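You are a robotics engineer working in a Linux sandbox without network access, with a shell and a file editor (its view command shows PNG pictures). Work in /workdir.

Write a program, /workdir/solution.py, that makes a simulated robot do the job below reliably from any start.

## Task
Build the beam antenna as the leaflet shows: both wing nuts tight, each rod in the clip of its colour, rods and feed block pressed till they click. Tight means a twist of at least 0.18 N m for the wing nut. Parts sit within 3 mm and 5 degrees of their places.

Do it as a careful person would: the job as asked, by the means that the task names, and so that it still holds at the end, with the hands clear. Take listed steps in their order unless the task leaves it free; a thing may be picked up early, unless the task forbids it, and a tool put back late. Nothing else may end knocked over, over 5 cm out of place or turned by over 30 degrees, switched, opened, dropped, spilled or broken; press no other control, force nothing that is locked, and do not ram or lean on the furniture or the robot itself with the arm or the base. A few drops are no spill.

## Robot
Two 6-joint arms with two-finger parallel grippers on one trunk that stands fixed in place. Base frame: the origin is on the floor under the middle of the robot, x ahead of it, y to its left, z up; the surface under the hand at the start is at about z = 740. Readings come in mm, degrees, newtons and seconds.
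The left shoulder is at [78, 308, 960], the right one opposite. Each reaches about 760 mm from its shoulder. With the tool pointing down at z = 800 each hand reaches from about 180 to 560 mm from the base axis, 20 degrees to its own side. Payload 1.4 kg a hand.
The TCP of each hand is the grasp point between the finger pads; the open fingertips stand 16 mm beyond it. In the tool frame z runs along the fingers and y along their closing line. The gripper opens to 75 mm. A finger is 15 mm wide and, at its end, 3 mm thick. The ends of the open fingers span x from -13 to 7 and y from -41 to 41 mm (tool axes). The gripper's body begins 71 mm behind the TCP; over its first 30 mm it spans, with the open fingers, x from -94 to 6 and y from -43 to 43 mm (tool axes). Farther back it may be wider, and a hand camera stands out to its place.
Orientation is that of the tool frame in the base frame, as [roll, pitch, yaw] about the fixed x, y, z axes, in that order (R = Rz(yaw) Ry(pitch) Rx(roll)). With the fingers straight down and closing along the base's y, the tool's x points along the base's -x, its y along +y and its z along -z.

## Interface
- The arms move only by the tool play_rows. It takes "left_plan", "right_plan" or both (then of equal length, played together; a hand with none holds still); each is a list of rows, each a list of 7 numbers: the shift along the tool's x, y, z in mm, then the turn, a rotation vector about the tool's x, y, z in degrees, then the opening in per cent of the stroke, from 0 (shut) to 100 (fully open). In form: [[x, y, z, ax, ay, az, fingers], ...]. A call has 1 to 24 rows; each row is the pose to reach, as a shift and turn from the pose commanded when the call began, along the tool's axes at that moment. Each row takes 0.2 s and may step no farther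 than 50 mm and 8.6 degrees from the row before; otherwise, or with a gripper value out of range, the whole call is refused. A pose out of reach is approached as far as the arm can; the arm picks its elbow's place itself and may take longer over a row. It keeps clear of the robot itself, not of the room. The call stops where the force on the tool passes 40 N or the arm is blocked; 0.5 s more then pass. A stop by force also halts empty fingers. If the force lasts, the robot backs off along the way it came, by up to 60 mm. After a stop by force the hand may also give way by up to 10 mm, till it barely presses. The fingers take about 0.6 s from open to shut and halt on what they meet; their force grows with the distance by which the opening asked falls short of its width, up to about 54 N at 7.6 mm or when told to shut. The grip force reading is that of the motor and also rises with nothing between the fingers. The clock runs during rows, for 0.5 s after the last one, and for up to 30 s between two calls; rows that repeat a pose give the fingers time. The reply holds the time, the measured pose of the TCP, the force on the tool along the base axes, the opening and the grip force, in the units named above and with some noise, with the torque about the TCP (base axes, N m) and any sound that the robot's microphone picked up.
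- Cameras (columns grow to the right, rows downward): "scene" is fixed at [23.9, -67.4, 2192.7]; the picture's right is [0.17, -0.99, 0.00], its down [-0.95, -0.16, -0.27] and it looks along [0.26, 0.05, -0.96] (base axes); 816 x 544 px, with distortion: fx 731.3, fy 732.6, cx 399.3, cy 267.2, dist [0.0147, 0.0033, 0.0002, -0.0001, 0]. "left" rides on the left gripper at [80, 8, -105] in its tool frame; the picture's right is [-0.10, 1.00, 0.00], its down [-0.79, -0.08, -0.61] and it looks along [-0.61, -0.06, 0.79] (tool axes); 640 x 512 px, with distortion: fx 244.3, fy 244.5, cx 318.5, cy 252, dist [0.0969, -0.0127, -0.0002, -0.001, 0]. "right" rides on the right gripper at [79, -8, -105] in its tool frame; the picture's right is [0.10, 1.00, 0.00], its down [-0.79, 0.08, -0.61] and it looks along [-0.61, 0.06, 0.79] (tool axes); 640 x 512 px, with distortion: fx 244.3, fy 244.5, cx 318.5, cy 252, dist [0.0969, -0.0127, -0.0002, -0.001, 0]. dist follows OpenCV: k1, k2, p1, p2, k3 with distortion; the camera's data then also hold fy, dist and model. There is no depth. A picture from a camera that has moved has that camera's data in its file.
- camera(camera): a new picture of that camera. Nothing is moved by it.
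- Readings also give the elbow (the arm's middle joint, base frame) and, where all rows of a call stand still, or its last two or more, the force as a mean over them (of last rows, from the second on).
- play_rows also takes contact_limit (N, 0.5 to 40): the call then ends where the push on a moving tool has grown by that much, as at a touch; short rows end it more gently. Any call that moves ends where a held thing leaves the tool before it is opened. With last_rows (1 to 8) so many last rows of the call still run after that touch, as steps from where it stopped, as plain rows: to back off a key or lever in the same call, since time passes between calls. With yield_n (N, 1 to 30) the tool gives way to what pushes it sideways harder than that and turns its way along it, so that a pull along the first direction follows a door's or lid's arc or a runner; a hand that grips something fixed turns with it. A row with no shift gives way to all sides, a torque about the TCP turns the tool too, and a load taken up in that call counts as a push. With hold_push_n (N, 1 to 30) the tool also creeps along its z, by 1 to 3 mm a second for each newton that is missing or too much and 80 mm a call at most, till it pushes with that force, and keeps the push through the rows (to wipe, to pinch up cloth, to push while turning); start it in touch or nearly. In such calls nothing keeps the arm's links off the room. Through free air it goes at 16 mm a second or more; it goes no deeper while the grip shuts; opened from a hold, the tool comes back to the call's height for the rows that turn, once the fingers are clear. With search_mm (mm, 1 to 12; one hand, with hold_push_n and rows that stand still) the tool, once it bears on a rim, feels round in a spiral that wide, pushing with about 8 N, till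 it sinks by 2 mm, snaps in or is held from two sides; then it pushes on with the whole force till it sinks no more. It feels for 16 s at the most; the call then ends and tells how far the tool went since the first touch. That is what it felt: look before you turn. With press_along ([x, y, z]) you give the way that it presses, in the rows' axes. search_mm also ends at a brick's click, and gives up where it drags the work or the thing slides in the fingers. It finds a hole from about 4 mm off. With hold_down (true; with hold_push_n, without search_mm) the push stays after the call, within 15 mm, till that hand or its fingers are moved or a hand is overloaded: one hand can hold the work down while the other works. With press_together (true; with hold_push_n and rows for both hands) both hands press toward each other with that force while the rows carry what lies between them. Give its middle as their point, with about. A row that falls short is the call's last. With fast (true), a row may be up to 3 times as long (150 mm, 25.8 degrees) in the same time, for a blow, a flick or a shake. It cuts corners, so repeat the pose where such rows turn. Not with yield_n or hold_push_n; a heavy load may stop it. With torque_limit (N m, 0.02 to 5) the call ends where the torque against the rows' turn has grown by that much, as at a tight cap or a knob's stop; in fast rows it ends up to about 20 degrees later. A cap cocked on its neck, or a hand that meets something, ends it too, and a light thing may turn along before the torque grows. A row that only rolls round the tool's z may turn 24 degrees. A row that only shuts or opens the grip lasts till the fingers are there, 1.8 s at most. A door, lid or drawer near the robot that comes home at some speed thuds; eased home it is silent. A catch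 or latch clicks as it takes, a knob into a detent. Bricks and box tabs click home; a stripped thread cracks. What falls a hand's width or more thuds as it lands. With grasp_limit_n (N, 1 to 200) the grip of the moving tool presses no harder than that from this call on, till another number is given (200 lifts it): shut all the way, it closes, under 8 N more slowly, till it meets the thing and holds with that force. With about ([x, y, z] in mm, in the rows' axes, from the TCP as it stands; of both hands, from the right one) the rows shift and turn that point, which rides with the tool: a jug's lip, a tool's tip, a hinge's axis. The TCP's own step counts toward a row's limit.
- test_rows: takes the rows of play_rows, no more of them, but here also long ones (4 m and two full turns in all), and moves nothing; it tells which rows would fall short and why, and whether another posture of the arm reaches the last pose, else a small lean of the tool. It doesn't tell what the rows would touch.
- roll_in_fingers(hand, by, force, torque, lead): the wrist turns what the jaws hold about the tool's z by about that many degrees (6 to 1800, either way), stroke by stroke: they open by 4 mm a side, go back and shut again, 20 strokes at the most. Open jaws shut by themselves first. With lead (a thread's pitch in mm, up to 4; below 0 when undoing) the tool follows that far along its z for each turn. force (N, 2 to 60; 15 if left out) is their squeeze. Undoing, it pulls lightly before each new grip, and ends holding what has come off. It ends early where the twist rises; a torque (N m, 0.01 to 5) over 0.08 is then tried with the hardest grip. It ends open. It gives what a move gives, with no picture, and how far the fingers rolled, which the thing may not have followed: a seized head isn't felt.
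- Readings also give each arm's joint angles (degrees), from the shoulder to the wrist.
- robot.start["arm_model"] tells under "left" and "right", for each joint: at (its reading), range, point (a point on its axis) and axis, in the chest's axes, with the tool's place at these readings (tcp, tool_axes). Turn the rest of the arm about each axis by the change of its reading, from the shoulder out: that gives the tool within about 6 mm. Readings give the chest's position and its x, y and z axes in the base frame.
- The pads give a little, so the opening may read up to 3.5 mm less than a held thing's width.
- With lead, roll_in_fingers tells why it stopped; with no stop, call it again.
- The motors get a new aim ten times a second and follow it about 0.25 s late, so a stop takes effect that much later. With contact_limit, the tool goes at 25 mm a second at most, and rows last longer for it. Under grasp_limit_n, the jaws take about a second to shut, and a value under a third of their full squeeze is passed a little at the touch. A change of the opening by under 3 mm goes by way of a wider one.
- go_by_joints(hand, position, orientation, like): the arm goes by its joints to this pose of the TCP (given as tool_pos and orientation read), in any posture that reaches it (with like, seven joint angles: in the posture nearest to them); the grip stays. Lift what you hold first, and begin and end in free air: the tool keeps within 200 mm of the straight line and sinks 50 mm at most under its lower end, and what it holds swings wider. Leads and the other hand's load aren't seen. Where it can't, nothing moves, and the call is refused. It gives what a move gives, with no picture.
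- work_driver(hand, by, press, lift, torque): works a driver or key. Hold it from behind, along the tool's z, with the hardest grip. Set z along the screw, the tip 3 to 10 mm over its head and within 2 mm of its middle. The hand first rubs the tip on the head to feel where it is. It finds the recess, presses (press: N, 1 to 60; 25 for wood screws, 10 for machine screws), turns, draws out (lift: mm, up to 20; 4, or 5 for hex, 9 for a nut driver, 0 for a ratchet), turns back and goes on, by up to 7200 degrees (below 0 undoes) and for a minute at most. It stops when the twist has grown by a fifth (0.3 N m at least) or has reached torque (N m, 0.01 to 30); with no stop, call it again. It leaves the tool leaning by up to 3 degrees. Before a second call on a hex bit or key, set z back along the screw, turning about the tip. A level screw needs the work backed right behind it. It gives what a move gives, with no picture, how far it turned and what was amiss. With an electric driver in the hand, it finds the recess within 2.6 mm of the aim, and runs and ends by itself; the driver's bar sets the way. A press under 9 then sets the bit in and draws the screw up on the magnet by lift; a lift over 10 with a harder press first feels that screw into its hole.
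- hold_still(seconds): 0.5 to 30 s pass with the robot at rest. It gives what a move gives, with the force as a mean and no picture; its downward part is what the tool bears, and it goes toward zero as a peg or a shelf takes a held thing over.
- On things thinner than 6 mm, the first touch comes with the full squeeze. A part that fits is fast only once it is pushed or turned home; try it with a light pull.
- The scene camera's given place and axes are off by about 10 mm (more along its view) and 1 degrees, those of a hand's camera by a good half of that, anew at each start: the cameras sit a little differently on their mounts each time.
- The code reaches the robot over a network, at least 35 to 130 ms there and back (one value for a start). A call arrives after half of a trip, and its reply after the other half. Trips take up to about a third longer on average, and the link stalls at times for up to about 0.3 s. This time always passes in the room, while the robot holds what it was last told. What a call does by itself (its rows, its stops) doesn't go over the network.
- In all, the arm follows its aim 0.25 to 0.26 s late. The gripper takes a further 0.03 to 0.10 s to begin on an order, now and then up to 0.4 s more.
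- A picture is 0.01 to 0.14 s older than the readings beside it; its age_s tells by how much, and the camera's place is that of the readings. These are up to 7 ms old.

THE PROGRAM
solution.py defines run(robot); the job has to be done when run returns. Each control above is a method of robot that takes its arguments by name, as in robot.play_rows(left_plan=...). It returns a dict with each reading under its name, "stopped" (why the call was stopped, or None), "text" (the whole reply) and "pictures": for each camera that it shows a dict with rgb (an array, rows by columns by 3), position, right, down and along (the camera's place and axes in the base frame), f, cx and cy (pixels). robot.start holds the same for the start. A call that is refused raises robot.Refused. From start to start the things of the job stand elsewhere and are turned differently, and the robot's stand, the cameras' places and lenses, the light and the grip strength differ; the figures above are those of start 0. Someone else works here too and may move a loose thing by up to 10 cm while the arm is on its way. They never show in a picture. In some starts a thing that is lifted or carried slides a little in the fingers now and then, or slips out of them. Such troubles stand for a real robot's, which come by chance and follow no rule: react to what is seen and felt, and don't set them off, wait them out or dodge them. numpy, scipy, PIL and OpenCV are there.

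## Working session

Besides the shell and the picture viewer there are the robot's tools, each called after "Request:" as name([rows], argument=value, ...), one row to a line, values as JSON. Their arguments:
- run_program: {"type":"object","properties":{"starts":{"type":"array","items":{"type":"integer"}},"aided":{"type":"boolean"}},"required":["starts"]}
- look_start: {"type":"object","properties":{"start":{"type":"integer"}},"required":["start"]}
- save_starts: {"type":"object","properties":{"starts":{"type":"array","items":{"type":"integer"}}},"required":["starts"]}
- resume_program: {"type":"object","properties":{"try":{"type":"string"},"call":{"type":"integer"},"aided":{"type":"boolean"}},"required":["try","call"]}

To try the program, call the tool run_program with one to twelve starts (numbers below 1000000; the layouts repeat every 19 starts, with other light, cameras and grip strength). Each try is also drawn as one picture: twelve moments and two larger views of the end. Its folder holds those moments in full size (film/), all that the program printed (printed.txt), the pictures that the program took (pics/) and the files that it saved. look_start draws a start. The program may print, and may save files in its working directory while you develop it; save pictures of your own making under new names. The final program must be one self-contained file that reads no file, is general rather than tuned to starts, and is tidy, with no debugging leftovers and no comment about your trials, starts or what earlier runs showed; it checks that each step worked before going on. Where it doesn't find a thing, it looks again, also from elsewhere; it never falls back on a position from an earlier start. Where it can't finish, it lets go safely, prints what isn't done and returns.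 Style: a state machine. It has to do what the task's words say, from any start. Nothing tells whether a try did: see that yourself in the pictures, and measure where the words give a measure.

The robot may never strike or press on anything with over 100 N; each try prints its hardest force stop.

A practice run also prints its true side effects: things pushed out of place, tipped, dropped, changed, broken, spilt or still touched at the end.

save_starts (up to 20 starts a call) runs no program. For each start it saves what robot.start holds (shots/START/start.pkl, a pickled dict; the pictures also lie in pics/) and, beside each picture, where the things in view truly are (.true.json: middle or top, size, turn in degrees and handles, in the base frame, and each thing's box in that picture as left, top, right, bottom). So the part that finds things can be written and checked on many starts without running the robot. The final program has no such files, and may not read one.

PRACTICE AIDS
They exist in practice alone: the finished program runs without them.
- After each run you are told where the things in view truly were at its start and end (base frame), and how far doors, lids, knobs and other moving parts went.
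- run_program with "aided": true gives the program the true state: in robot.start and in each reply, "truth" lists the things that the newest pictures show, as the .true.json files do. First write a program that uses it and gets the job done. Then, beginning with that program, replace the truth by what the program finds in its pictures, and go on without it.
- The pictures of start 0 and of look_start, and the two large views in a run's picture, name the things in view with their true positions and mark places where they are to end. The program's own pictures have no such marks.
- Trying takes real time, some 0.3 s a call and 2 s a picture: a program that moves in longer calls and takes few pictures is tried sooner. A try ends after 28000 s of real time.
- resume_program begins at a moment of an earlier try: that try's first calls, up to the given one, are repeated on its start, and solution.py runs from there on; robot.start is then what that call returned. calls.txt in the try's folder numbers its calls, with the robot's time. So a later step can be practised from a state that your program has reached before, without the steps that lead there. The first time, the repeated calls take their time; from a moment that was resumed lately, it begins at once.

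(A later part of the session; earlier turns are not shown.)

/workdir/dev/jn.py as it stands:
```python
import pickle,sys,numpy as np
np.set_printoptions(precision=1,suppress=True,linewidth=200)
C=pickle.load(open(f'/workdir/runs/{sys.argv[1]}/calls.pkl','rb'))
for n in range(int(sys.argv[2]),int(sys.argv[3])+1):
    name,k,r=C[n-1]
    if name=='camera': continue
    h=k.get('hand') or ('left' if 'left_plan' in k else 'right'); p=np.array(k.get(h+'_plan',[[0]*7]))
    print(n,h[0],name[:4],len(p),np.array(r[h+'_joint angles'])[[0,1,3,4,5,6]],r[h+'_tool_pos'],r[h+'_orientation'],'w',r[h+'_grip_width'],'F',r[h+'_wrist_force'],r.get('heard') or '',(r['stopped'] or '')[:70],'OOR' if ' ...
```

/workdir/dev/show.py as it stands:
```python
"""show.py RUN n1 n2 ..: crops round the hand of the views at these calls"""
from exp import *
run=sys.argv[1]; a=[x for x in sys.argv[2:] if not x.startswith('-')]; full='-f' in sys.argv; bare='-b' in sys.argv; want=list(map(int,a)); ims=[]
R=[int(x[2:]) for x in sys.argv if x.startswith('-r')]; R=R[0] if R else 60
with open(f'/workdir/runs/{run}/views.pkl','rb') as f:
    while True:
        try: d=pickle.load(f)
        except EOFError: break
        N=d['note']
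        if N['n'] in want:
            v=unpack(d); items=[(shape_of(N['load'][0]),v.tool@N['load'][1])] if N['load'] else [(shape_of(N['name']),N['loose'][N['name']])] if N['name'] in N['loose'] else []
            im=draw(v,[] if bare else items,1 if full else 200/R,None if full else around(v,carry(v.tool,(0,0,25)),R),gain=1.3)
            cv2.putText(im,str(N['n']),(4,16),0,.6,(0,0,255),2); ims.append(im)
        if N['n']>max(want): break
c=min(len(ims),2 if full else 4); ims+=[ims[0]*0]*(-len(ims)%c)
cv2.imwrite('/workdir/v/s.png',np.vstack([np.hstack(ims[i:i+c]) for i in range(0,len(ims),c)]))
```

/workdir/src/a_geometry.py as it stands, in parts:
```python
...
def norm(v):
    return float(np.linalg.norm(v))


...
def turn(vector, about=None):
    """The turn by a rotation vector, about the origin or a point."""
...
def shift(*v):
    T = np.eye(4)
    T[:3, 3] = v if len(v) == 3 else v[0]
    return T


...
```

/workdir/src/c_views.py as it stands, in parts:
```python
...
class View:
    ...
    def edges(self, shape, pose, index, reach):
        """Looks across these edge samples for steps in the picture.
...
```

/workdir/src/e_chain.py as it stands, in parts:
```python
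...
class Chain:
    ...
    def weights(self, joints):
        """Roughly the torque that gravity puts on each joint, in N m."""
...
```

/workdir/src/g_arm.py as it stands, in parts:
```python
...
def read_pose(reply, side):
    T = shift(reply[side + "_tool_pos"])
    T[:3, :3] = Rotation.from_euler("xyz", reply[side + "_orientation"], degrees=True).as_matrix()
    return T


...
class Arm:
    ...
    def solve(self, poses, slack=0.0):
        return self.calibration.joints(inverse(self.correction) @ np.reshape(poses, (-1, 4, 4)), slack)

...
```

View /workdir/v/s.png

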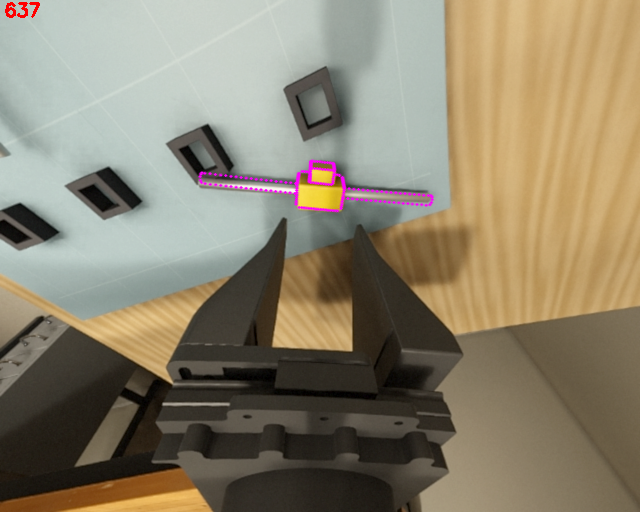

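View /workdir/runs/029_start53/film.png

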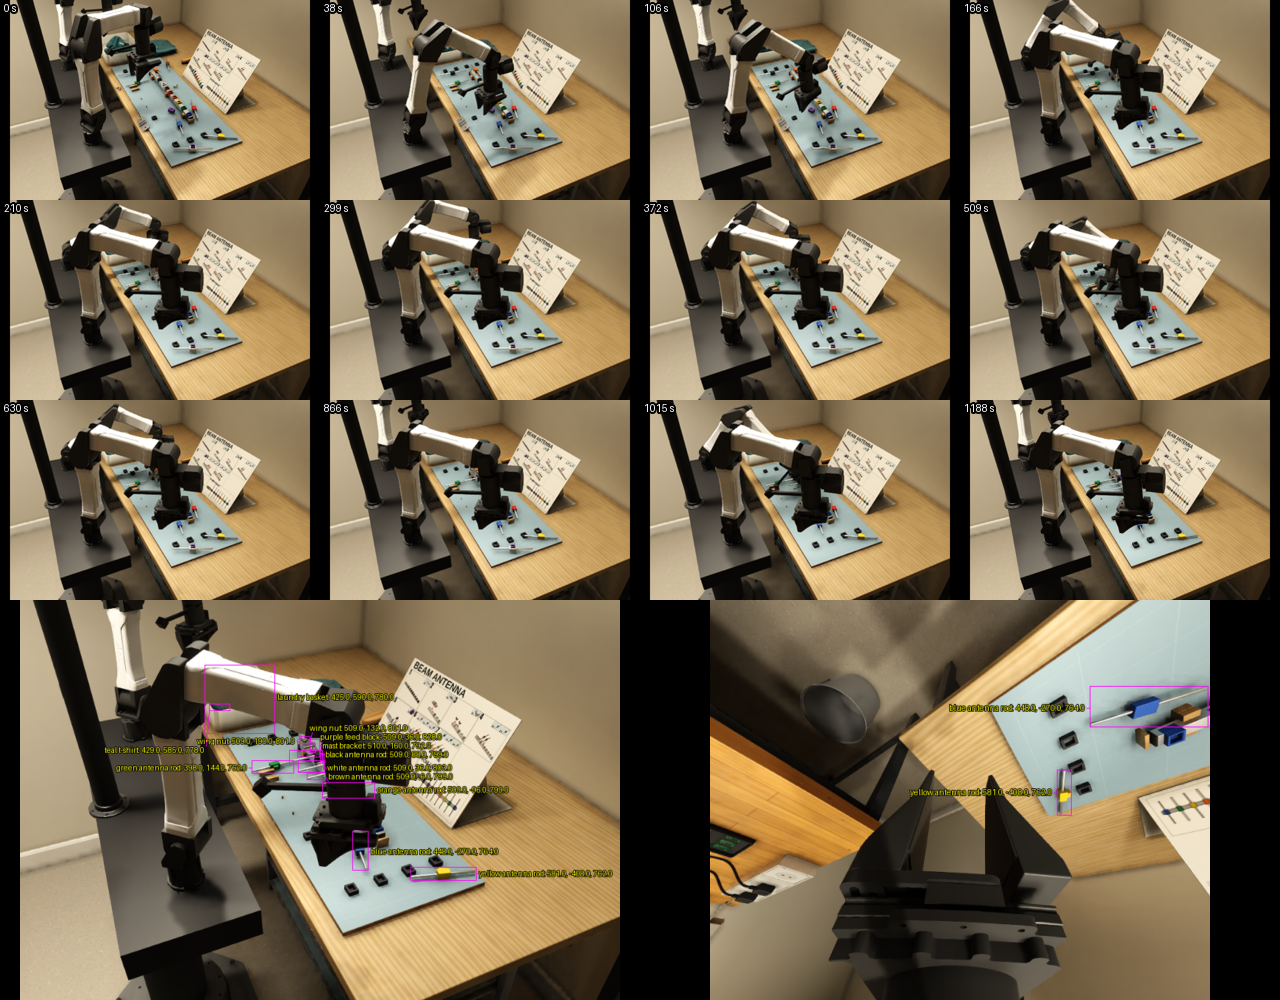

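```bash
cd /workdir/dev && echo == 49; ./lg 029_start49 495 592 | grep -v "^[0-9]* load" | cut -c1-160; python jn.py 029_start49 570 590 | cut -c1-170; echo == 54; ./lg 029_start54 820 856 | cut -c1-160; python jn.py 029_start54 830 854 | cut -c1-220
```

```text
== 49
499 at grasp [-0.23 1.1 4.7 0.3 -0.0 0.0] [0.5 0.7 -0.7]
502 follow feed 0.72 0.7 [0.4 -0.1 -0.0 -0.1 -0.3 1.2] [1.3 0.4 -0.4 -0.3 -1.0 1.1]
502 == CHOOSE
502 plan feed 1.8 left 30 42.0 False 29.75
502 == PICK feed
506 follow feed 0.28 0.4 [-1.3 -1.2 0.8 0.1 0.3 0.2] [2.6 -7.9 1.7 0.0 -0.1 -11.3]
506 LOST feed [95.09 35.4 749.4 ]
506 == SEEK
510 seen feed 0.75 0.0 [105.6 15.4 760.5] 88.34
510 == SEEK
510 == CHOOSE
510 plan feed 3.06 right 30 40.0 False 10.57
510 == PICK feed
515 follow feed 0.6 0.64 [-0.6 1.1 0.0 0.0 -0.0 -0.5] [-0.4 1.5 -0.2 1.1 -0.8 -2.5]
521 at grasp [1.39 2.9 -3.0 0.2 -0.8 -0.1] [-2.4 -2.6 5.4]
524 follow feed 0.37 0.6 [0.4 -1.4 0.0 0.2 0.5 -0.8] [-3.2 -2.8 -2.6 -2.9 -1. -2.2]
524 == CHOOSE
524 plan feed 3.48 right 30 40.0 False 10.62
524 == PICK feed
526 follow feed 0.7 0.71 [-0.0 0.2 -0.0 0.1 -0.1 0.1] [-0.2 0.6 -0.5 1.3 -0.3 0.3]
532 at grasp [1.84 3.5 -5.5 0.6 -0.7 -0.2] [-3.9 -3.1 8.8]
535 follow feed 0.28 0.7 [0.2 0.0 0.0 0.5 -0.3 0.4] [-5.7 -4.2 -0.8 -0.3 -0.3 5.4]
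535 == CHOOSE
535 plan feed 3.3 right 30 40.0 False 8.09
535 == PICK feed
537 follow feed 0.63 0.6 [-0.2 -0.0 0.0 0.4 0.1 0.1] [-0.5 0.1 -0.0 1.3 0.4 0.3]
543 at grasp [-5.74 -0.8 0.7 -0.1 0.8 -0.1] [2.1 0.5 0.5]
546 follow feed 0.34 0.5 [1.1 0.7 -0.1 -0.4 -0.4 0.9 ] [-3.2 6.6 -1.4 -5.2 -5.7 10.2]
546 == CHOOSE
546 plan feed 3.68 right 30 40.0 False 8.51
546 == PICK feed
549 follow feed 0.42 0.4 [0.6 0.0 -0.0 -0.5 0.2 -0.4] [1.4 0.0 0.1 -2.9 1.4 -2.4]
549 LOST feed [83.37 28.3 756.2]
549 == SEEK
553 seen feed 0.7 0.13 [105.0 14.5 765.9] 89.03
553 == SEEK
553 == CHOOSE
553 plan feed 2.68 right 20 32.0 False 13.52
553 == PICK feed
556 follow feed 0.57 0.6 [-0.4 0.2 -0. -0.1 1.0 -0.0] [-1.0 1.7 -2.7 -1.0 2.1 0.1 ]
562 at grasp [1.66 3.5 -11.9 0.2 -0.8 -0.2] [-1.4 -3.1 12.7]
565 follow feed 0.69 0.7 [0.1 -0.0 -0.0 0.4 0.0 -1.3] [-0.2 0.7 -1.3 1.2 0.6 -1.0]
565 == CHOOSE
565 plan feed 2.92 right 20 32.0 False 12.36
565 == PICK feed
567 follow feed 0.6 0.68 [-0.0 0.2 -0.0 0.0 0.0 -0.6] [-0.3 1.1 -3.4 -4.6 -2.4 -0.9]
573 at grasp [-0.69 2.2 -0.3 -0.1 -0.3 0.0] [-2.2 -2.7 3.7]
575 grip 19.2 0.42 0.6 [1.0 0.6 0.3 6.7 -7. 0.2] [-1.2 1.2 1.2 1.4 -2.4 -0.6]
575 lift out 1 [0. 0. 26.]
576 == CARRY feed
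577 destination inf True [0.56 66.6 810.3]
578 == PUT_DOWN feed
579 TROUBLE the right arm cannot reach there
579 == RECOVER feed
579 lift out 1 [0. 0. 26.]
580 == CARRY feed
581 destination inf True [0.56 66.6 810.3]
582 == PUT_DOWN feed
583 TROUBLE the right arm cannot reach there
583 == RECOVER feed
583 lift out 1 [0. 0. 26.]
584 == CARRY feed
585 destination inf True [0.56 66.6 810.3]
586 == PUT_DOWN feed
587 TROUBLE the right arm cannot reach there
587 == RECOVER feed
587 lift out 1 [0. 0. 26.]
588 == CARRY feed
589 destination inf True [0.56 66.6 810.3]
590 == PUT_DOWN feed
591 TROUBLE the right arm cannot reach there
591 == RECOVER feed
591 lift out 1 [0. 0. 26.]
592 == CARRY feed
570 r play 3 [  29.4   65.6   51.5   53.2   90.9 -102.3] [565.9, -66.9, 776.4] [-170.7, -2.9, -48.6] w 32.0 F [0.3, 0.1, 3.3]   
571 r play 3 [  29.4   65.6   51.6   53.2   90.7 -102.4] [565.3, -66.3, 775.8] [-170.8, -2.7, -48.5] w 32.0 F [0.7, -1.6, 5.0]   
572 r play 3 [  29.4   65.5   51.8   53.1   90.7 -102.4] [565.2, -66.3, 775.8] [-170.7, -2.7, -48.4] w 32.0 F [2.2, -0.2, 5.6]   
573 r play 3 [  29.4   65.4   52.    52.8   90.6 -102.4] [565.3, -66.1, 775.7] [-170.6, -2.6, -48.5] w 32.0 F [-2.2, -2.7, 3.7]   
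574 r play 4 [  29.5   65.5   51.8   52.6   90.7 -102.4] [566.8, -65.0, 776.0] [-170.3, -2.8, -48.4] w 19.2 F [-1.6, -0.4, 3.1]   
576 r play 6 [  28.7   65.7   47.8   57.8   90.8 -103.1] [569.1, -72.6, 790.7] [-171.7, -2.7, -48.4] w 19.2 F [-0.6, 0.9, -0.9]   
578 r play 15 [  29.6   30.1   70.3   31.9   93.2 -102.2] [595.7, -55.9, 1050.4] [-133.2, -11.1, -54.4] w 19.2 F [0.2, 0.6, -1.4]   
580 r play 7 [  29.1   32.2   63.4   37.7   93.1 -102.5] [600.8, -58.7, 1062.7] [-134.3, -11.2, -54.5] w 19.2 F [-2.0, -0.8, -1.0]   
582 r play 17 [  29.8   25.2   74.7   27.6   93.5 -102.3] [588.1, -58.9, 1078.4] [-128.4, -11.9, -55.4] w 19.0 F [-0.3, -0.7, -0.3]   
584 r play 7 [  29.2   27.    68.2   33.3   93.5 -102.7] [592.8, -62.7, 1092.4] [-129.5, -12.0, -55.5] w 19.0 F [-2.1, -2.2, -1.0]   
586 r play 17 [  29.8   23.9   75.7   26.7   93.7 -102.4] [586.0, -60.8, 1087.7] [-127.1, -12.2, -55.8] w 19.0 F [0.5, 0.7, -1.0]   
588 r play 7 [  29.2   25.9   68.9   32.4   93.7 -102.7] [591.9, -64.1, 1101.1] [-128.1, -12.3, -55.9] w 19.0 F [-0.7, -0.4, -1.2]   
590 r play 18 [  29.9   21.6   78.8   24.5   94.1 -102.3] [580.2, -63.8, 1092.9] [-125.7, -12.4, -56.3] w 19.0 F [-0.6, -0.8, -1.0]   
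== 54
822 at grasp [-3.55 1.6 -6.0 0.4 0.8 -0.0] [-1.9 -0.6 -1. ]
825 follow red 0.54 0.8 [-0.6 0.2 -0.0 0.3 2.1 -0.6] [0.4 -0.4 -0.4 -0.2 0.3 -1.8]
825 == CHOOSE
825 plan red 2.13 right 28 40.0 False 30.0
825 == PICK red
828 follow red 0.79 0.7 [0.0 1.7 0.5 0.2 0.3 0.3] [1.9 1.5 -0.6 -0.7 -0.8 -0.7]
834 at grasp [-1.94 1.0 -1.6 -0.0 0.3 -0.1 ] [2.1 -0.8 -1. ]
836 grip 26.9 0.77 0.7 [0.0 -0.7 0.1 0.3 0.4 -0.3] [2.7 -0.4 -1.2 -1.2 -1.3 -2.1]
836 lift out 1 [0. 0. 26.]
837 == CARRY red
838 load 0.81 0.8 26.9 [-0.0 0.0 0.0 0. 0.1 0.0] [-0.2 0.0 0.3 0.0 0.4 0.1]
838 destination 1.16 True [-5.1 -20.1 785.7 ]
839 TROUBLE the right arm stopped: stopped in row 8 (right hand): the held thing left the tool; the commanded pose is now the measured one
839 == RECOVER red
839 LOST red [46.2 -231.41 861.2]
839 == SEEK
844 seen red 0.63 0.2 [28.8 -299.5 762.7] 5.11
844 == SEEK
844 == CHOOSE
844 plan red 0.31 right 20 32.0 False 24.96
844 == PICK red
847 follow red 0.7 0.82 [-0.4 -0.3 0.0 0.0 0.3 1.3] [-0.8 -0.2 0.5 3.4 3.4 1.8 ]
852 at grasp [0.32 0.2 1.9 0.0 -0.5 0.1] [-1.9 1.3 0.3]
854 grip 19.1 0.78 0.8 [-2.1 -1.8 0.2 -0.2 0.0 -0.1] [-0.2 0.1 0.4 -0.0 0.0 0.0]
854 lift out 1 [0. 0. 26.]
854 TROUBLE the right arm cannot reach there
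854 == RECOVER red
854 lift out 1 [0. 0. 26.]
854 TROUBLE the right arm cannot reach there
854 == RECOVER red
854 lift out 1 [0. 0. 26.]
854 TROUBLE the right arm cannot reach there
854 == RECOVER red
854 lift out 1 [0. 0. 26.]
854 TROUBLE the right arm cannot reach there
854 == RECOVER red
854 lift out 1 [0. 0. 26.]
854 TROUBLE the right arm cannot reach there
854 == RECOVER red
854 lift out 1 [0. 0. 26.]
854 TROUBLE the right arm cannot reach there
854 == RECOVER red
854 lift out 1 [0. 0. 26.]
854 TROUBLE the right arm cannot reach there
854 == RECOVER red
854 lift out 1 [0. 0. 26.]
854 TROUBLE the right arm cannot reach there
854 == RECOVER red
854 lift out 1 [0. 0. 26.]
854 TROUBLE the right arm cannot reach there
854 == RECOVER red
854 lift out 1 [0. 0. 26.]
854 TROUBLE the right arm cannot reach there
854 == RECOVER red
854 lift out 1 [0. 0. 26.]
854 TROUBLE the right arm cannot reach there
854 == RECOVER red
854 lift out 1 [0. 0. 26.]
854 TROUBLE the right arm cannot reach there
854 == RECOVER red
854 lift out 1 [0. 0. 26.]
854 TROUBLE the right arm cannot reach there
854 == RECOVER red
854 lift out 1 [0. 0. 26.]
854 TROUBLE the right arm cannot reach there
854 == RECOVER red
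854 lift out 1 [0. 0. 26.]
854 TROUBLE the right arm cannot reach there
854 == RECOVER red
854 lift out 1 [0. 0. 26.]
854 TROUBLE the right arm cannot reach there
854 == RECOVER red
854 lift out 1 [0. 0. 26.]
854 TROUBLE the right arm cannot reach there
854 == RECOVER red
854 lift out 1 [0. 0. 26.]
854 TROUBLE the right arm cannot reach there
854 == RECOVER red
854 lift out 1 [0. 0. 26.]
854 TROUBLE the right arm cannot reach there
854 == RECOVER red
854 lift out 1 [0. 0. 26.]
854 TROUBLE the right arm cannot reach there
854 == RECOVER red
854 lift out 1 [0. 0. 26.]
854 TROUBLE the right arm cannot reach there
854 == RECOVER red
854 lift out 1 [0. 0. 26.]
854 TROUBLE the right arm cannot reach there
854 == RECOVER red
854 lift out 1 [0. 0. 26.]
854 TROUBLE the right arm cannot reach there
854 == RECOVER red
854 lift out 1 [0. 0. 26.]
854 TROUBLE the right arm cannot reach there
854 == RECOVER red
854 lift out 1 [0. 0. 26.]
854 TROUBLE the right arm cannot reach there
854 == RECOVER red
854 lift out 1 [0. 0. 26.]
854 TROUBLE the right arm cannot reach there
854 == RECOVER red
854 lift out 1 [0. 0. 26.]
854 TROUBLE the right arm cannot reach there
854 == RECOVER red
854 lift out 1 [0. 0. 26.]
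854 TROUBLE the right arm cannot reach there
854 == RECOVER red
854 lift out 1 [0. 0. 26.]
854 TROUBLE the right arm cannot reach there
854 == FINISH red
854 TROUBLE the right arm cannot reach there
830 r play 3 [-18.8  54.8  68.6  30.9  81.9 -16.8] [574.7, -463.9, 793.1] [-179.8, 27.0, 179.9] w 39.9 F [0.2, 0.4, 1.0]   
831 r play 4 [-18.8  57.2  66.1  30.8  81.9 -16.8] [581.1, -465.9, 784.0] [-179.7, 27.1, 180.0] w 39.9 F [-3.1, 1.3, 0.4]   
832 r play 3 [-18.8  57.3  66.1  30.4  81.6 -16.8] [582.7, -465.9, 784.0] [-179.8, 27.5, 179.9] w 39.9 F [-0.8, 0.6, 0.6]   
833 r play 3 [-18.8  57.1  66.2  30.5  81.6 -16.7] [582.0, -465.4, 784.2] [-179.9, 27.4, 179.9] w 39.9 F [2.1, -0.6, -0.4]   
834 r play 3 [-18.8  57.   66.5  30.5  81.6 -16.7] [581.0, -464.7, 784.2] [-180.0, 27.2, 179.8] w 39.9 F [2.1, -0.8, -1.0]   
835 r play 4 [-18.8  57.   66.5  30.5  81.6 -16.7] [581.2, -464.5, 784.2] [-180.0, 27.2, 179.8] w 26.9 F [1.1, -0.9, -0.3]   
837 r play 6 [-19.2  55.5  63.2  35.1  81.7 -16.7] [583.1, -469.9, 810.6] [-179.8, 27.4, 179.4] w 26.9 F [-0.8, 0.4, -1.4]   
839 r play 19 [ -8.2  55.2  52.9  48.5  74.1 -38.2] [609.8, -359.8, 856.9] [-176.9, 27.9, -146.0] w 0.0 F [3.7, -2.0, -0.7]  stopped in row 8 (right hand): the held thing left the tool; the comma 
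840 r go_b 1 [ -8.5  55.3  52.7  48.9  74.1 -38.2] [608.1, -362.3, 855.6] [-177.2, 27.6, -146.4] w 0.0 F [0.4, -0.9, 0.1]   
841 r play 11 [-5.7 49.  62.1 47.5 90.1 -1. ] [573.3, -352.7, 860.8] [-179.5, 21.4, 175.4] w 10.1 F [1.7, -0.2, 1.2]   
843 r play 14 [ -0.8  58.5  44.6  64.2  91.6 -51.1] [582.1, -346.0, 861.1] [-169.1, 6.6, -129.3] w 10.1 F [-3.4, 0.2, 0.4]   
845 r play 20 [ -9.9  60.5  48.   56.8 108.1  43.6] [579.6, -414.0, 827.2] [-177.3, 23.0, 124.7] w 31.9 F [2.4, 1.1, 0.8]   
846 r play 6 [-10.   61.3  52.   51.8 108.1  43.9] [579.6, -414.4, 803.3] [-177.6, 23.1, 124.2] w 31.9 F [1.3, -0.8, 0.3]   
848 r play 8 [-11.9  72.2  32.8  62.9 104.4  41. ] [587.3, -424.8, 791.2] [-177.2, 18.5, 126.0] w 31.9 F [-1.6, -0.2, 0.4]   
849 r play 4 [-12.2  74.5  30.9  63.1 104.4  40.7] [586.9, -428.0, 779.1] [-176.7, 18.0, 126.2] w 31.9 F [-2.1, 1.3, -0.1]   
850 r play 3 [-12.2  74.7  30.9  63.  104.4  40.7] [586.7, -427.9, 778.2] [-176.6, 18.0, 126.2] w 31.9 F [-1.3, -0.1, -0.2]   
851 r play 3 [-12.2  75.4  29.8  63.5 104.4  40.7] [587.0, -428.1, 775.9] [-176.5, 17.9, 126.2] w 31.9 F [-1.2, 0.0, 0.4]   
852 r play 3 [-12.2  76.7  27.2  64.9 104.4  40.7] [588.6, -428.3, 776.1] [-176.5, 17.9, 126.2] w 31.9 F [-1.9, 1.3, 0.3]   
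853 r play 4 [-12.3  75.6  29.5  63.3 104.2  40.7] [588.9, -428.3, 776.0] [-176.9, 18.0, 126.1] w 19.1 F [-1.3, 0.5, -0.4]   
```

```bash
cd /workdir/dev && ./lg 029_start49 486 582 | grep -E "load|plan|follow|at gr" | head -8; ./lg 029_start49 576 582 | grep load; python jn.py 029_start49 490 506 | cut -c1-170; python show.py 029_start49 493 502 506 515 524 537 556 567 575 577 579 581 -r55
```

```text
488 at grasp [0.24 1.8 5.5 0.2 -0.4 0.1] [1.2 0.9 0.2]
491 follow feed 0.73 0.7 [-0.1 0.0 -0.1 0.3 -0.1 1.6] [0.7 0.7 -0.5 0.6 -0.7 1.6]
491 plan feed 1.76 right 20 32.0 False 29.15
493 follow feed 0.75 0.7 [0.2 0.3 -0.0 0.2 0.2 0.3] [2.0 2.1 -1.0 1.2 -0.5 -0.0]
499 at grasp [-0.23 1.1 4.7 0.3 -0.0 0.0] [0.5 0.7 -0.7]
502 follow feed 0.72 0.7 [0.4 -0.1 -0.0 -0.1 -0.3 1.2] [1.3 0.4 -0.4 -0.3 -1.0 1.1]
502 plan feed 1.8 left 30 42.0 False 29.75
506 follow feed 0.28 0.4 [-1.3 -1.2 0.8 0.1 0.3 0.2] [2.6 -7.9 1.7 0.0 -0.1 -11.3]
577 load 0.66 0.6 19.2 [0.2 0.0 -0.1 0.0 0.4 -0.0] [0.8 0.0 -0.5 0.0 0.7 -0.0]
579 load 0.62 0.6 19.2 [0.0 -0.0 -0.0 0.5 -0.0 0.2] [0.9 0.0 -1.4 0.1 -1.6 0.1]
581 load 0.68 0.7 19.2 [0.1 0.1 -0.1 0.4 -0.2 0.0] [0.6 0.1 -0.8 0.1 -0.7 -0.0]
490 r play 7 [ 25.5  55.1  69.1  30.6  86.4 -10.8] [542.9, -67.0, 786.5] [-178.5, 25.4, -142.5] w 32.0 F [2.7, 1.2, -0.5]   
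492 r play 6 [ 25.7  54.   70.4  29.9  85.3 -12.4] [540.5, -64.1, 790.7] [-178.7, 26.1, -140.5] w 32.0 F [2.0, 1.3, -1.5]   
494 r play 4 [ 25.9  58.5  66.   30.3  85.  -12.3] [547.6, -57.8, 772.6] [-179.1, 25.6, -140.5] w 32.0 F [-1.6, -1.4, 0.4]   
495 r play 3 [ 26.3  58.4  66.1  30.2  84.9 -12.3] [546.1, -53.9, 773.2] [-179.2, 25.8, -140.1] w 32.0 F [-0.3, 1.0, -1.0]   
496 r play 3 [ 25.7  60.3  64.1  29.5  85.2 -12.1] [555.7, -56.0, 766.6] [-178.8, 26.5, -140.7] w 32.0 F [-0.4, -0.5, 0.7]   
497 r play 3 [ 25.9  60.4  63.8  29.5  85.2 -12.1] [556.1, -53.3, 767.7] [-178.8, 26.7, -140.5] w 32.0 F [1.4, 0.6, -0.5]   
498 r play 3 [ 26.3  60.3  63.8  29.8  85.2 -12. ] [553.6, -50.5, 768.0] [-178.8, 26.5, -140.2] w 32.0 F [1.6, 0.8, -0.7]   
499 r play 3 [ 26.4  60.4  63.8  29.8  85.3 -12. ] [553.5, -50.3, 767.8] [-178.8, 26.5, -140.2] w 32.0 F [0.5, 0.7, -0.7]   
500 r play 3 [ 26.4  60.4  63.7  29.8  85.3 -12. ] [553.6, -50.2, 768.0] [-178.8, 26.5, -140.2] w 32.0 F [0.0, -0.1, -0.4]   
501 r play 7 [ 25.3  55.2  69.1  30.7  85.2 -12.8] [542.7, -67.1, 786.1] [-178.7, 25.5, -140.6] w 32.0 F [1.9, 0.6, -0.7]   
503 r play 20 [-40.    5.7  94.6  75.7  90.8   0.2] [266.2, -475.7, 995.0] [-179.2, 4.0, 139.8] w 32.0 F [1.2, -1.1, 0.9]   
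504 l play 22 [ 31.8  64.1  43.1  45.4  78.2 -16. ] [542.6, -25.5, 828.5] [-176.9, 29.5, 130.1] w 42.1 F [-2.0, 1.8, -0.3]   
505 l play 6 [ 32.   65.2  47.3  40.5  78.1 -15.7] [539.4, -26.6, 800.3] [-176.5, 29.1, 130.3] w 42.1 F [0.2, 0.2, 0.4]   
```

View /workdir/v/s.png

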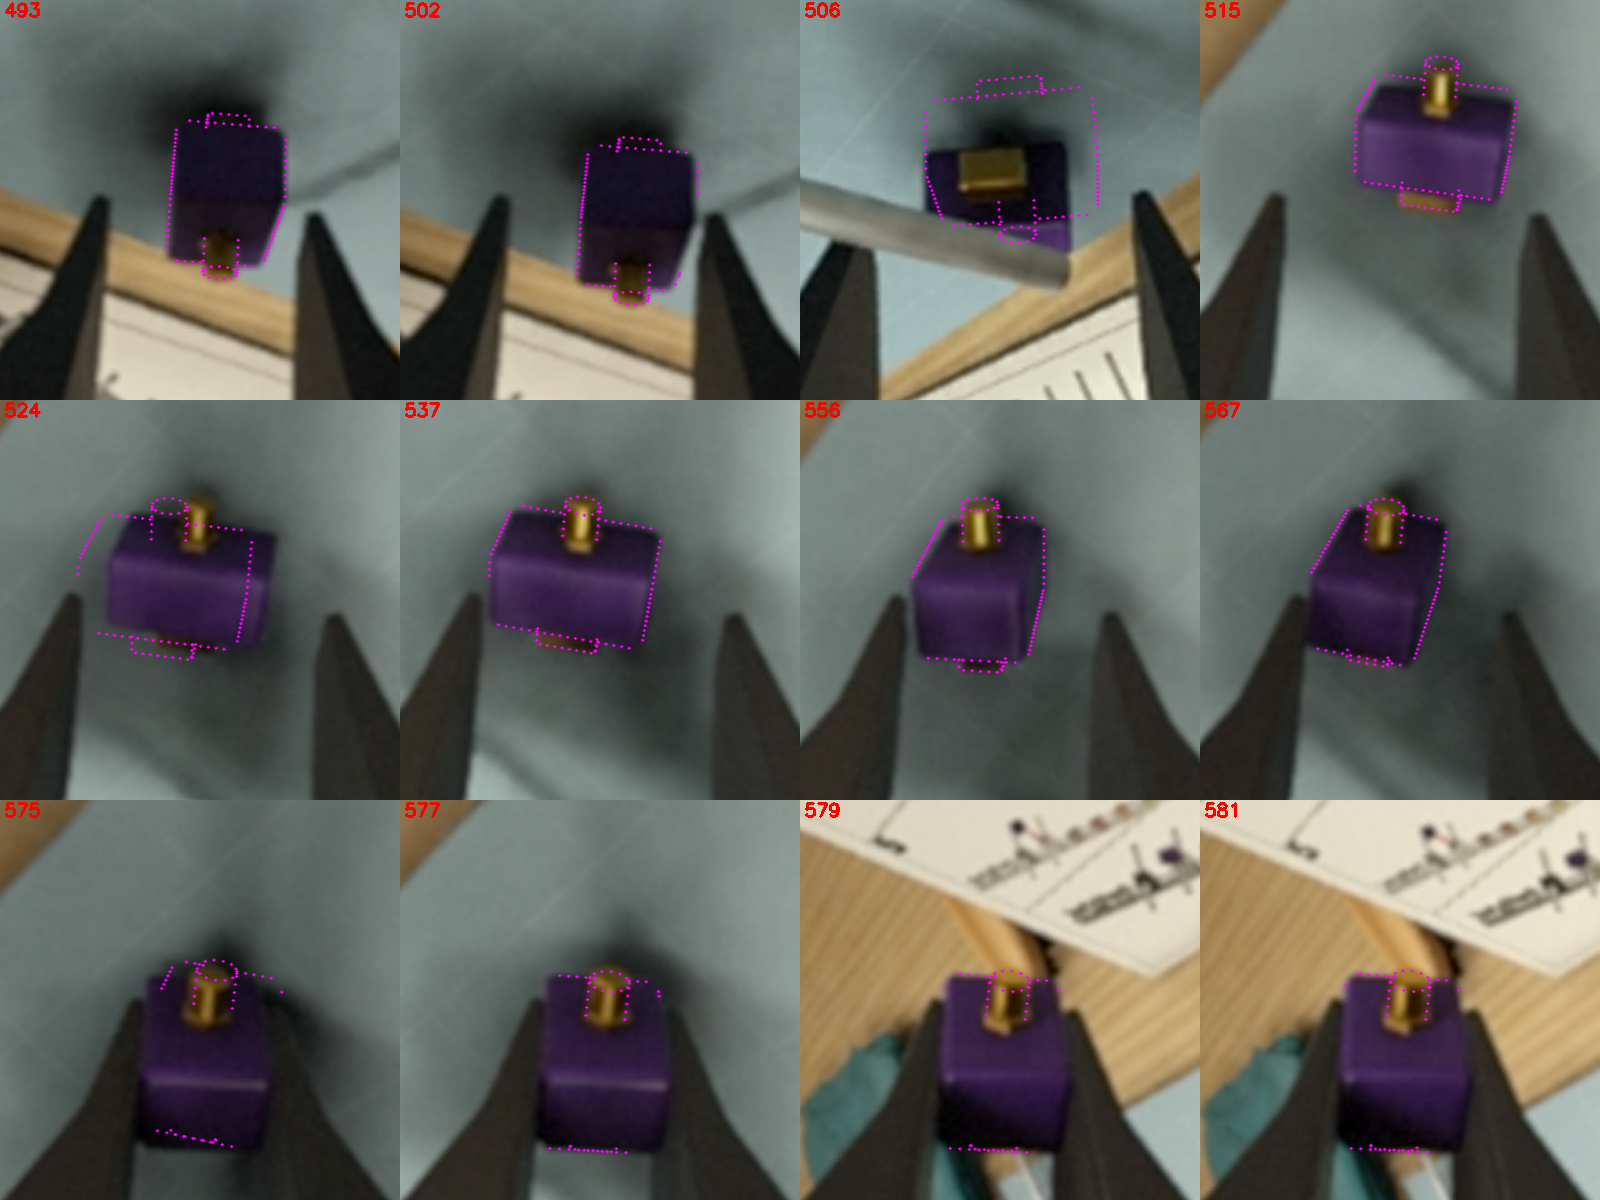

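```bash
cd /workdir/dev && cat > t31.py <<'E'
from drive import *
import glob
rows=[]
for run in sorted(glob.glob('/workdir/runs/029_start*')+glob.glob('/workdir/runs/026_start*')):
    if not os.path.exists(run+'/calls.pkl'): continue
    C=pickle.load(open(run+'/calls.pkl','rb'))
    cp=sorted(int(f[:-4]) for f in os.listdir(run+'/cp'))[0]
    b,st=pickle.load(open(f'{run}/cp/{cp}.pkl','rb')); ch={a.side:a.chain for a in b.arms}; T={}; prev={}; pm={}
    for n,(name,k,r) in enumerate(C,1):
        if name=='go_by_joints':
            h=k['hand']; T[h]=shift(k['position']); T[h][:3,:3]=Rotation.from_euler('xyz',k['orientation'],degrees=True).as_matrix(); prev[h]=ch[h].solve(T[h][None])[0]; pm[h]=ch[h].solve(read_pose(r,h)[None])[0]
        elif name=='play_rows':
            h='left' if 'left_plan' in k else 'right'
            if r['stopped'] or 'out of reach' in r['text']: T.pop(h,None); continue
            if h not in T: continue
            P=np.array(k[h+'_plan']); Ts=np.array([T[h]@shift(p[:3])@turn(p[3:6]) for p in P]); T[h]=Ts[-1]
            Q=ch[h].solve(Ts); q=Q[-1]; m=ch[h].solve(read_pose(r,h)[None])[0]
            rest=int((abs(Q-q).max(1)<1e-3).sum())
            rows.append(dict(run=int(run[-2:]),side=h,n=n,rest=rest,Q=np.vstack([prev[h],Q]),m0=pm[h],m=m,F=np.array(r[h+'_wrist_force']),z=r[h+'_tool_pos'][2],w=ch[h].weights(m)[0],grip=r[h+'_finger_force'],t=r['t'])); prev[h]=q; pm[h]=m
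pickle.dump(rows,open('ik.pkl','wb')); print(len(rows))
E
python t31.py && cat > t32.py <<'E'
import pickle,numpy as np
np.set_printoptions(precision=2,suppress=True,linewidth=220)
D=pickle.load(open('/workdir/dev/ik.pkl','rb'))
for run in sorted({d['run'] for d in D}):
  for side in('left','right'):
    out=[]
    for j in range(6):
      for sg in(-1,1):
        e=[]
        for d in D:
            if d['run']!=run or d['side']!=side or d['grip']>10 and d['z']<825 or d['z']<785 or np.linalg.norm(d['F'])>5: continue
            dq=np.diff(d['Q'][:,j]); mv=d['m'][j]-d['m0'][j]
            if (dq*sg>-.02).all() and mv*sg>.5: e.append(d['Q'][-1,j]-d['m'][j])
        out.append(f'{np.median(e):5.2f}±{1.48*np.median(abs(e-np.median(e))):.2f}' if len(e)>4 else '   --     ')
    print(run,side[0],' '.join(out))
E
python t32.py
```

```text
9226
38 l -0.31±0.09  0.21±0.09 -0.75±0.28  0.57±0.25 -0.49±0.23  0.40±0.19 -0.40±0.32  0.37±0.24 -0.25±0.22  0.17±0.20 -0.38±0.23  0.24±0.12
38 r -0.27±0.05  0.32±0.09 -0.71±0.22  0.67±0.19 -0.50±0.25  0.27±0.22 -0.29±0.16  0.39±0.22 -0.21±0.18  0.26±0.09 -0.31±0.23  0.34±0.20
39 l -0.28±0.07  0.27±0.08 -0.74±0.39  0.57±0.35 -0.32±0.69  0.29±0.30 -0.32±0.37  0.29±0.40 -0.28±0.13  0.22±0.08 -0.36±0.14  0.21±0.20
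39 r -0.25±0.09  0.15±0.08 -0.92±0.37  0.55±0.44 -0.10±0.59  0.38±0.53 -0.33±0.45  0.16±0.40 -0.52±0.17  0.32±0.36 -0.39±0.14  0.27±0.20
40 l -0.12±0.18  0.35±0.18 -1.01±0.45  0.15±0.36 -0.17±0.60  0.32±0.48 -0.49±0.51  0.63±0.35 -0.50±0.19  0.16±0.17 -0.29±0.16  0.32±0.16
40 r -0.26±0.09  0.28±0.11 -0.72±0.22  0.69±0.24 -0.43±0.61  0.36±0.34 -0.35±0.38  0.30±0.43 -0.29±0.27  0.29±0.17 -0.38±0.18  0.38±0.22
41 l -0.22±0.11  0.20±0.11 -0.73±0.25  0.66±0.19 -0.49±0.44  0.40±0.35 -0.37±0.33  0.30±0.26 -0.28±0.24  0.19±0.12 -0.46±0.19  0.38±0.18
41 r -0.56±0.19 -0.02±0.17 -0.81±0.22  0.70±0.44 -0.87±0.60  0.14±0.30 -0.05±0.25  0.51±0.44  0.05±0.31  0.53±0.14 -0.23±0.17  0.52±0.13
42 l -0.23±0.04  0.25±0.04 -1.02±0.32  0.76±0.21 -0.27±0.45  0.48±0.44 -0.43±0.29  0.17±0.26 -0.26±0.14  0.22±0.08 -0.41±0.10  0.39±0.10
42 r    --         --         --         --         --         --         --         --         --         --         --         --     
43 l -0.22±0.10  0.26±0.13 -0.85±0.21  0.69±0.24 -0.47±0.34  0.33±0.37 -0.27±0.24  0.16±0.28 -0.30±0.06  0.31±0.12 -0.35±0.19  0.45±0.18
43 r -0.48±0.28 -0.28±0.21 -0.33±0.22  0.86±0.48 -1.51±1.10 -0.33±0.57  0.59±0.38  1.20±0.77 -0.49±0.19  0.44±0.29 -0.02±0.24  0.90±0.35
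44 l -0.29±0.07  0.24±0.12 -0.87±0.19  0.77±0.26 -0.54±0.31  0.30±0.31 -0.35±0.34  0.36±0.27 -0.30±0.24  0.12±0.14 -0.28±0.12  0.35±0.17
44 r -0.26±0.11  0.27±0.09 -0.98±0.24  0.72±0.07 -0.81±0.53  0.40±0.23 -0.45±0.27  0.59±0.07 -0.39±0.10  0.33±0.34 -0.41±0.10  0.46±0.21
45 l -0.19±0.11  0.30±0.16 -0.80±0.17  0.74±0.23 -0.47±0.32  0.44±0.36 -0.43±0.34  0.26±0.28 -0.31±0.23  0.29±0.09 -0.42±0.26  0.53±0.13
45 r -0.19±0.21  0.30±0.14 -0.71±0.24  0.89±0.27 -0.72±0.41  0.08±0.45 -0.30±0.42  0.39±0.39 -0.28±0.20  0.25±0.23 -0.15±0.25  0.44±0.23
46 l -0.23±0.05  0.27±0.14 -0.68±0.34  0.75±0.26 -0.58±0.34  0.46±0.25 -0.40±0.33  0.33±0.21 -0.11±0.33  0.14±0.30 -0.43±0.21  0.36±0.13
46 r -0.16±0.08  0.36±0.08 -1.00±0.16  0.43±0.25 -0.14±0.40  0.78±0.27 -0.55±0.25  0.14±0.20 -0.24±0.09  0.20±0.13 -0.24±0.17  0.47±0.19
47 l -0.19±0.08  0.22±0.09 -0.94±0.22  0.76±0.27 -0.45±0.36  0.41±0.44 -0.35±0.40  0.23±0.21 -0.39±0.23  0.28±0.10 -0.33±0.16  0.33±0.14
47 r -0.23±0.10  0.21±0.11 -0.77±0.22  0.86±0.27 -0.90±0.30  0.12±0.39 -0.19±0.39  0.61±0.23 -0.30±0.21  0.31±0.26 -0.21±0.18  0.41±0.15
48 l -0.28±0.10  0.29±0.11 -0.85±0.17  0.67±0.25 -0.43±0.27  0.40±0.33 -0.36±0.28  0.25±0.26 -0.29±0.28  0.18±0.20 -0.43±0.29  0.39±0.13
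48 r -0.55±0.08 -0.01±0.16 -0.78±0.45  0.51±0.17 -0.40±0.49  0.32±0.21 -0.24±0.27  0.59±0.36 -0.37±0.22  0.39±0.22 -0.52±0.15  0.23±0.17
49 l -0.21±0.08  0.16±0.12 -0.90±0.21  0.72±0.26 -0.46±0.37  0.52±0.42 -0.37±0.36  0.19±0.27 -0.27±0.06  0.14±0.08 -0.21±0.17  0.29±0.17
49 r  0.24±0.12  0.62±0.09 -1.38±0.63  0.02±0.34 -1.25±0.73  0.66±0.52  0.01±0.40  0.94±0.45 -0.47±0.31  0.26±0.32  0.06±0.24  0.46±0.23
50 l -0.26±0.10  0.19±0.12 -0.87±0.27  0.60±0.31 -0.26±0.68  0.37±0.42 -0.30±0.32  0.17±0.41 -0.38±0.09  0.36±0.14 -0.38±0.28  0.32±0.16
50 r -0.25±0.16  0.31±0.10 -1.00±0.31  0.67±0.20 -0.95±0.54  0.36±0.26 -0.34±0.23  0.53±0.27 -0.30±0.06  0.33±0.20 -0.23±0.24  0.35±0.14
51 l -0.28±0.12  0.23±0.08 -0.81±0.34  0.71±0.31 -0.40±0.60  0.33±0.35 -0.32±0.32  0.27±0.40 -0.33±0.17  0.40±0.14 -0.36±0.11  0.26±0.13
51 r -0.19±0.08  0.29±0.05 -0.87±0.28  0.82±0.18 -0.46±0.28  0.40±0.20 -0.28±0.23  0.35±0.24 -0.41±0.20  0.29±0.19 -0.24±0.15  0.41±0.32
52 l -0.25±0.11  0.27±0.08 -0.69±0.21  0.74±0.24 -0.49±0.74  0.18±0.27 -0.28±0.27  0.43±0.49 -0.27±0.18  0.45±0.12 -0.30±0.18  0.31±0.13
52 r -0.16±0.06  0.19±0.12 -0.55±0.27  0.97±0.39 -0.84±0.63 -0.04±0.38 -0.17±0.37  0.61±0.23 -0.33±0.21  0.36±0.12 -0.23±0.14  0.47±0.09
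53 l -0.27±0.10  0.27±0.13 -0.93±0.28  0.69±0.29 -0.39±0.51  0.42±0.45 -0.36±0.35  0.15±0.33 -0.41±0.20  0.40±0.16 -0.32±0.20  0.41±0.15
53 r -0.15±0.11  0.28±0.20 -0.55±0.25  0.36±0.35 -0.52±0.82  0.28±0.27 -0.72±0.44  0.29±0.27 -0.13±0.18  0.27±0.16 -0.38±0.32  0.52±0.10
54 l -0.31±0.06  0.27±0.07 -0.91±0.26  0.81±0.19 -0.28±0.84  0.26±0.33 -0.28±0.38  0.35±0.53 -0.40±0.10  0.42±0.16 -0.24±0.12  0.34±0.14
54 r -0.12±0.18  0.45±0.13 -1.01±0.16  0.61±0.24 -0.25±0.49  0.59±0.29 -0.39±0.28  0.47±0.43 -0.59±0.39 -0.11±0.22 -0.13±0.43  0.59±0.31
55 l -0.21±0.06  0.24±0.10 -0.82±0.30  0.72±0.34 -0.35±0.78  0.30±0.53 -0.31±0.33  0.29±0.53 -0.33±0.06  0.35±0.13 -0.35±0.15  0.34±0.12
55 r -0.29±0.12  0.44±0.09 -0.88±0.45  0.57±0.25 -0.45±0.65  0.61±0.27 -0.43±0.30  0.32±0.41 -0.31±0.14  0.16±0.21 -0.25±0.17  0.37±0.15
56 l -0.29±0.06  0.31±0.07 -0.80±0.26  0.82±0.33 -0.41±0.69  0.16±0.50 -0.14±0.40  0.29±0.51    --       0.45±0.10 -0.21±0.21  0.32±0.19
56 r    --         --         --         --         --         --         --         --         --         --         --         --     
57 l -0.21±0.09  0.26±0.09 -0.86±0.16  0.69±0.24 -0.58±0.29  0.38±0.33 -0.35±0.31  0.37±0.23 -0.21±0.21  0.19±0.18 -0.41±0.25  0.34±0.14
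57 r -0.24±0.11  0.33±0.15 -0.98±0.31  0.43±0.32 -0.82±0.65  0.22±0.64  0.10±0.42  0.80±0.53 -0.34±0.56  0.22±0.16  0.03±0.12  0.53±0.14
```

```bash
cd /workdir/dev && cat > t33.py <<'E'
import pickle,numpy as np,sys
np.set_printoptions(precision=2,suppress=True,linewidth=220)
D=pickle.load(open('/workdir/dev/ik.pkl','rb'))
FR=np.array([[-0.24, -0.85, -0.5, -0.35, -0.3, -0.3], [0.26, 0.72, 0.4, 0.3, 0.3, 0.35]])
for run,folder in ((49,'029'),(43,'026'),(41,'026'),(57,'029'),(48,'029')):
    C=pickle.load(open(f'/workdir/runs/{folder}_start{run}/calls.pkl','rb')); ev=[]
    for n,(name,k,r) in enumerate(C,1):
        if name=='go_by_joints': ev.append((n,'jump '+k['hand']))
        elif name=='play_rows' and (r['stopped'] or 'out of reach' in r['text']): ev.append((n,'STOP '+list(k)[0]+' '+str(r['stopped'])[-60:]))
    print(run); edges=[e[0] for e in ev]+[9999]
    for (n,what),nx in zip(ev,edges[1:]):
        s=''
        for side in('left','right'):
            B=[[] for j in range(6)]
            for d in D:
                if d['run']!=run or d['side']!=side or not n<d['n']<nx or d['grip']>10 and d['z']<825 or d['z']<785 or np.linalg.norm(d['F'])>5: continue
                for j in range(6):
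                    dq=np.diff(d['Q'][:,j]); mv=d['m'][j]-d['m0'][j]; sg=np.sign(mv)
                    if (dq*sg>-.02).all() and abs(mv)>.5: B[j].append(d['Q'][-1,j]-d['m'][j]-FR[int(sg>0),j])
            if min(map(len,B))>2: s+=f' {side} {np.array([np.median(b) for b in B])}'
        print('  ',n,what,s)
E
python t33.py
```

```text
49
   1 jump right 
   2 jump left  left [-0.   -0.03  0.13 -0.1  -0.13  0.  ] right [-0.01 -0.16  0.12  0.08 -0.2  -0.2 ]
   189 STOP left_plan the amount asked; the commanded pose is now the measured one 
   201 jump left 
   206 STOP left_plan the amount asked; the commanded pose is now the measured one 
   214 jump left  left [ 0.02 -0.   -0.03 -0.04 -0.17 -0.04] right [ 0.11 -0.66 -0.14  0.11 -0.17  0.33]
   359 STOP left_plan the amount asked; the commanded pose is now the measured one 
   368 jump left  left [ 0.03 -0.05  0.02  0.11  0.02  0.05] right [ 0.46 -0.74 -0.56  0.61 -0.08  0.29]
43
   1 jump left 
   2 jump right  left [ 0.08 -0.05  0.11 -0.1   0.07 -0.14]
   42 STOP left_plan ng left the tool; the commanded pose is now the measured one 
   45 jump left  left [ 0.05 -0.08  0.01 -0.07  0.01  0.12]
   214 STOP left_plan the amount asked; the commanded pose is now the measured one 
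   222 jump left 
   383 STOP left_plan the amount asked; the commanded pose is now the measured one 
   390 jump left  left [-0.01  0.08 -0.21  0.06 -0.02 -0.07] right [-0.45  0.4  -0.91  0.97 -0.06  0.37]
41
   1 jump left 
   2 jump right  left [ 0.05  0.01 -0.01 -0.02 -0.08  0.14] right [ 0.13 -0.06  0.19 -0.17 -0.11  0.11]
   212 STOP left_plan the amount asked; the commanded pose is now the measured one 
   220 jump left  left [ 0.02 -0.   -0.06  0.01 -0.04  0.  ] right [-0.17  0.22 -0.05 -0.09  0.16  0.14]
   468 STOP left_plan the amount asked; the commanded pose is now the measured one 
   476 jump left  left [-0.05 -0.03  0.01  0.   -0.04 -0.16] right [-0.37  0.01 -0.38  0.31  0.32  0.1 ]
57
   1 jump left 
   2 jump right  left [ 0.02  0.   -0.29  0.12 -0.01  0.03]
   42 STOP left_plan ng left the tool; the commanded pose is now the measured one 
   45 jump left  left [ 0.03 -0.04 -0.01  0.02 -0.   -0.05]
   207 STOP left_plan the amount asked; the commanded pose is now the measured one 
   213 jump left  left [ 0.02  0.01 -0.09  0.05  0.13 -0.03]
   350 STOP left_plan the amount asked; the commanded pose is now the measured one 
   357 jump left  left [-0.01 -0.03  0.05  0.03 -0.1  -0.04] right [ 0.08 -0.35 -0.49  0.55 -0.05  0.3 ]
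48
   1 jump right 
   2 jump left  left [ 0.02 -0.12  0.19 -0.1  -0.1   0.  ] right [-0.09 -0.03 -0.08  0.07 -0.01 -0.22]
   226 STOP left_plan the amount asked; the commanded pose is now the measured one 
   232 jump left  left [-0.05  0.01 -0.06  0.07 -0.15 -0.07]
   431 STOP left_plan the amount asked; the commanded pose is now the measured one 
   437 jump left  left [-0.02  0.01  0.12 -0.08 -0.02 -0.03] right [-0.34 -0.14 -0.03  0.29  0.   -0.13]
```

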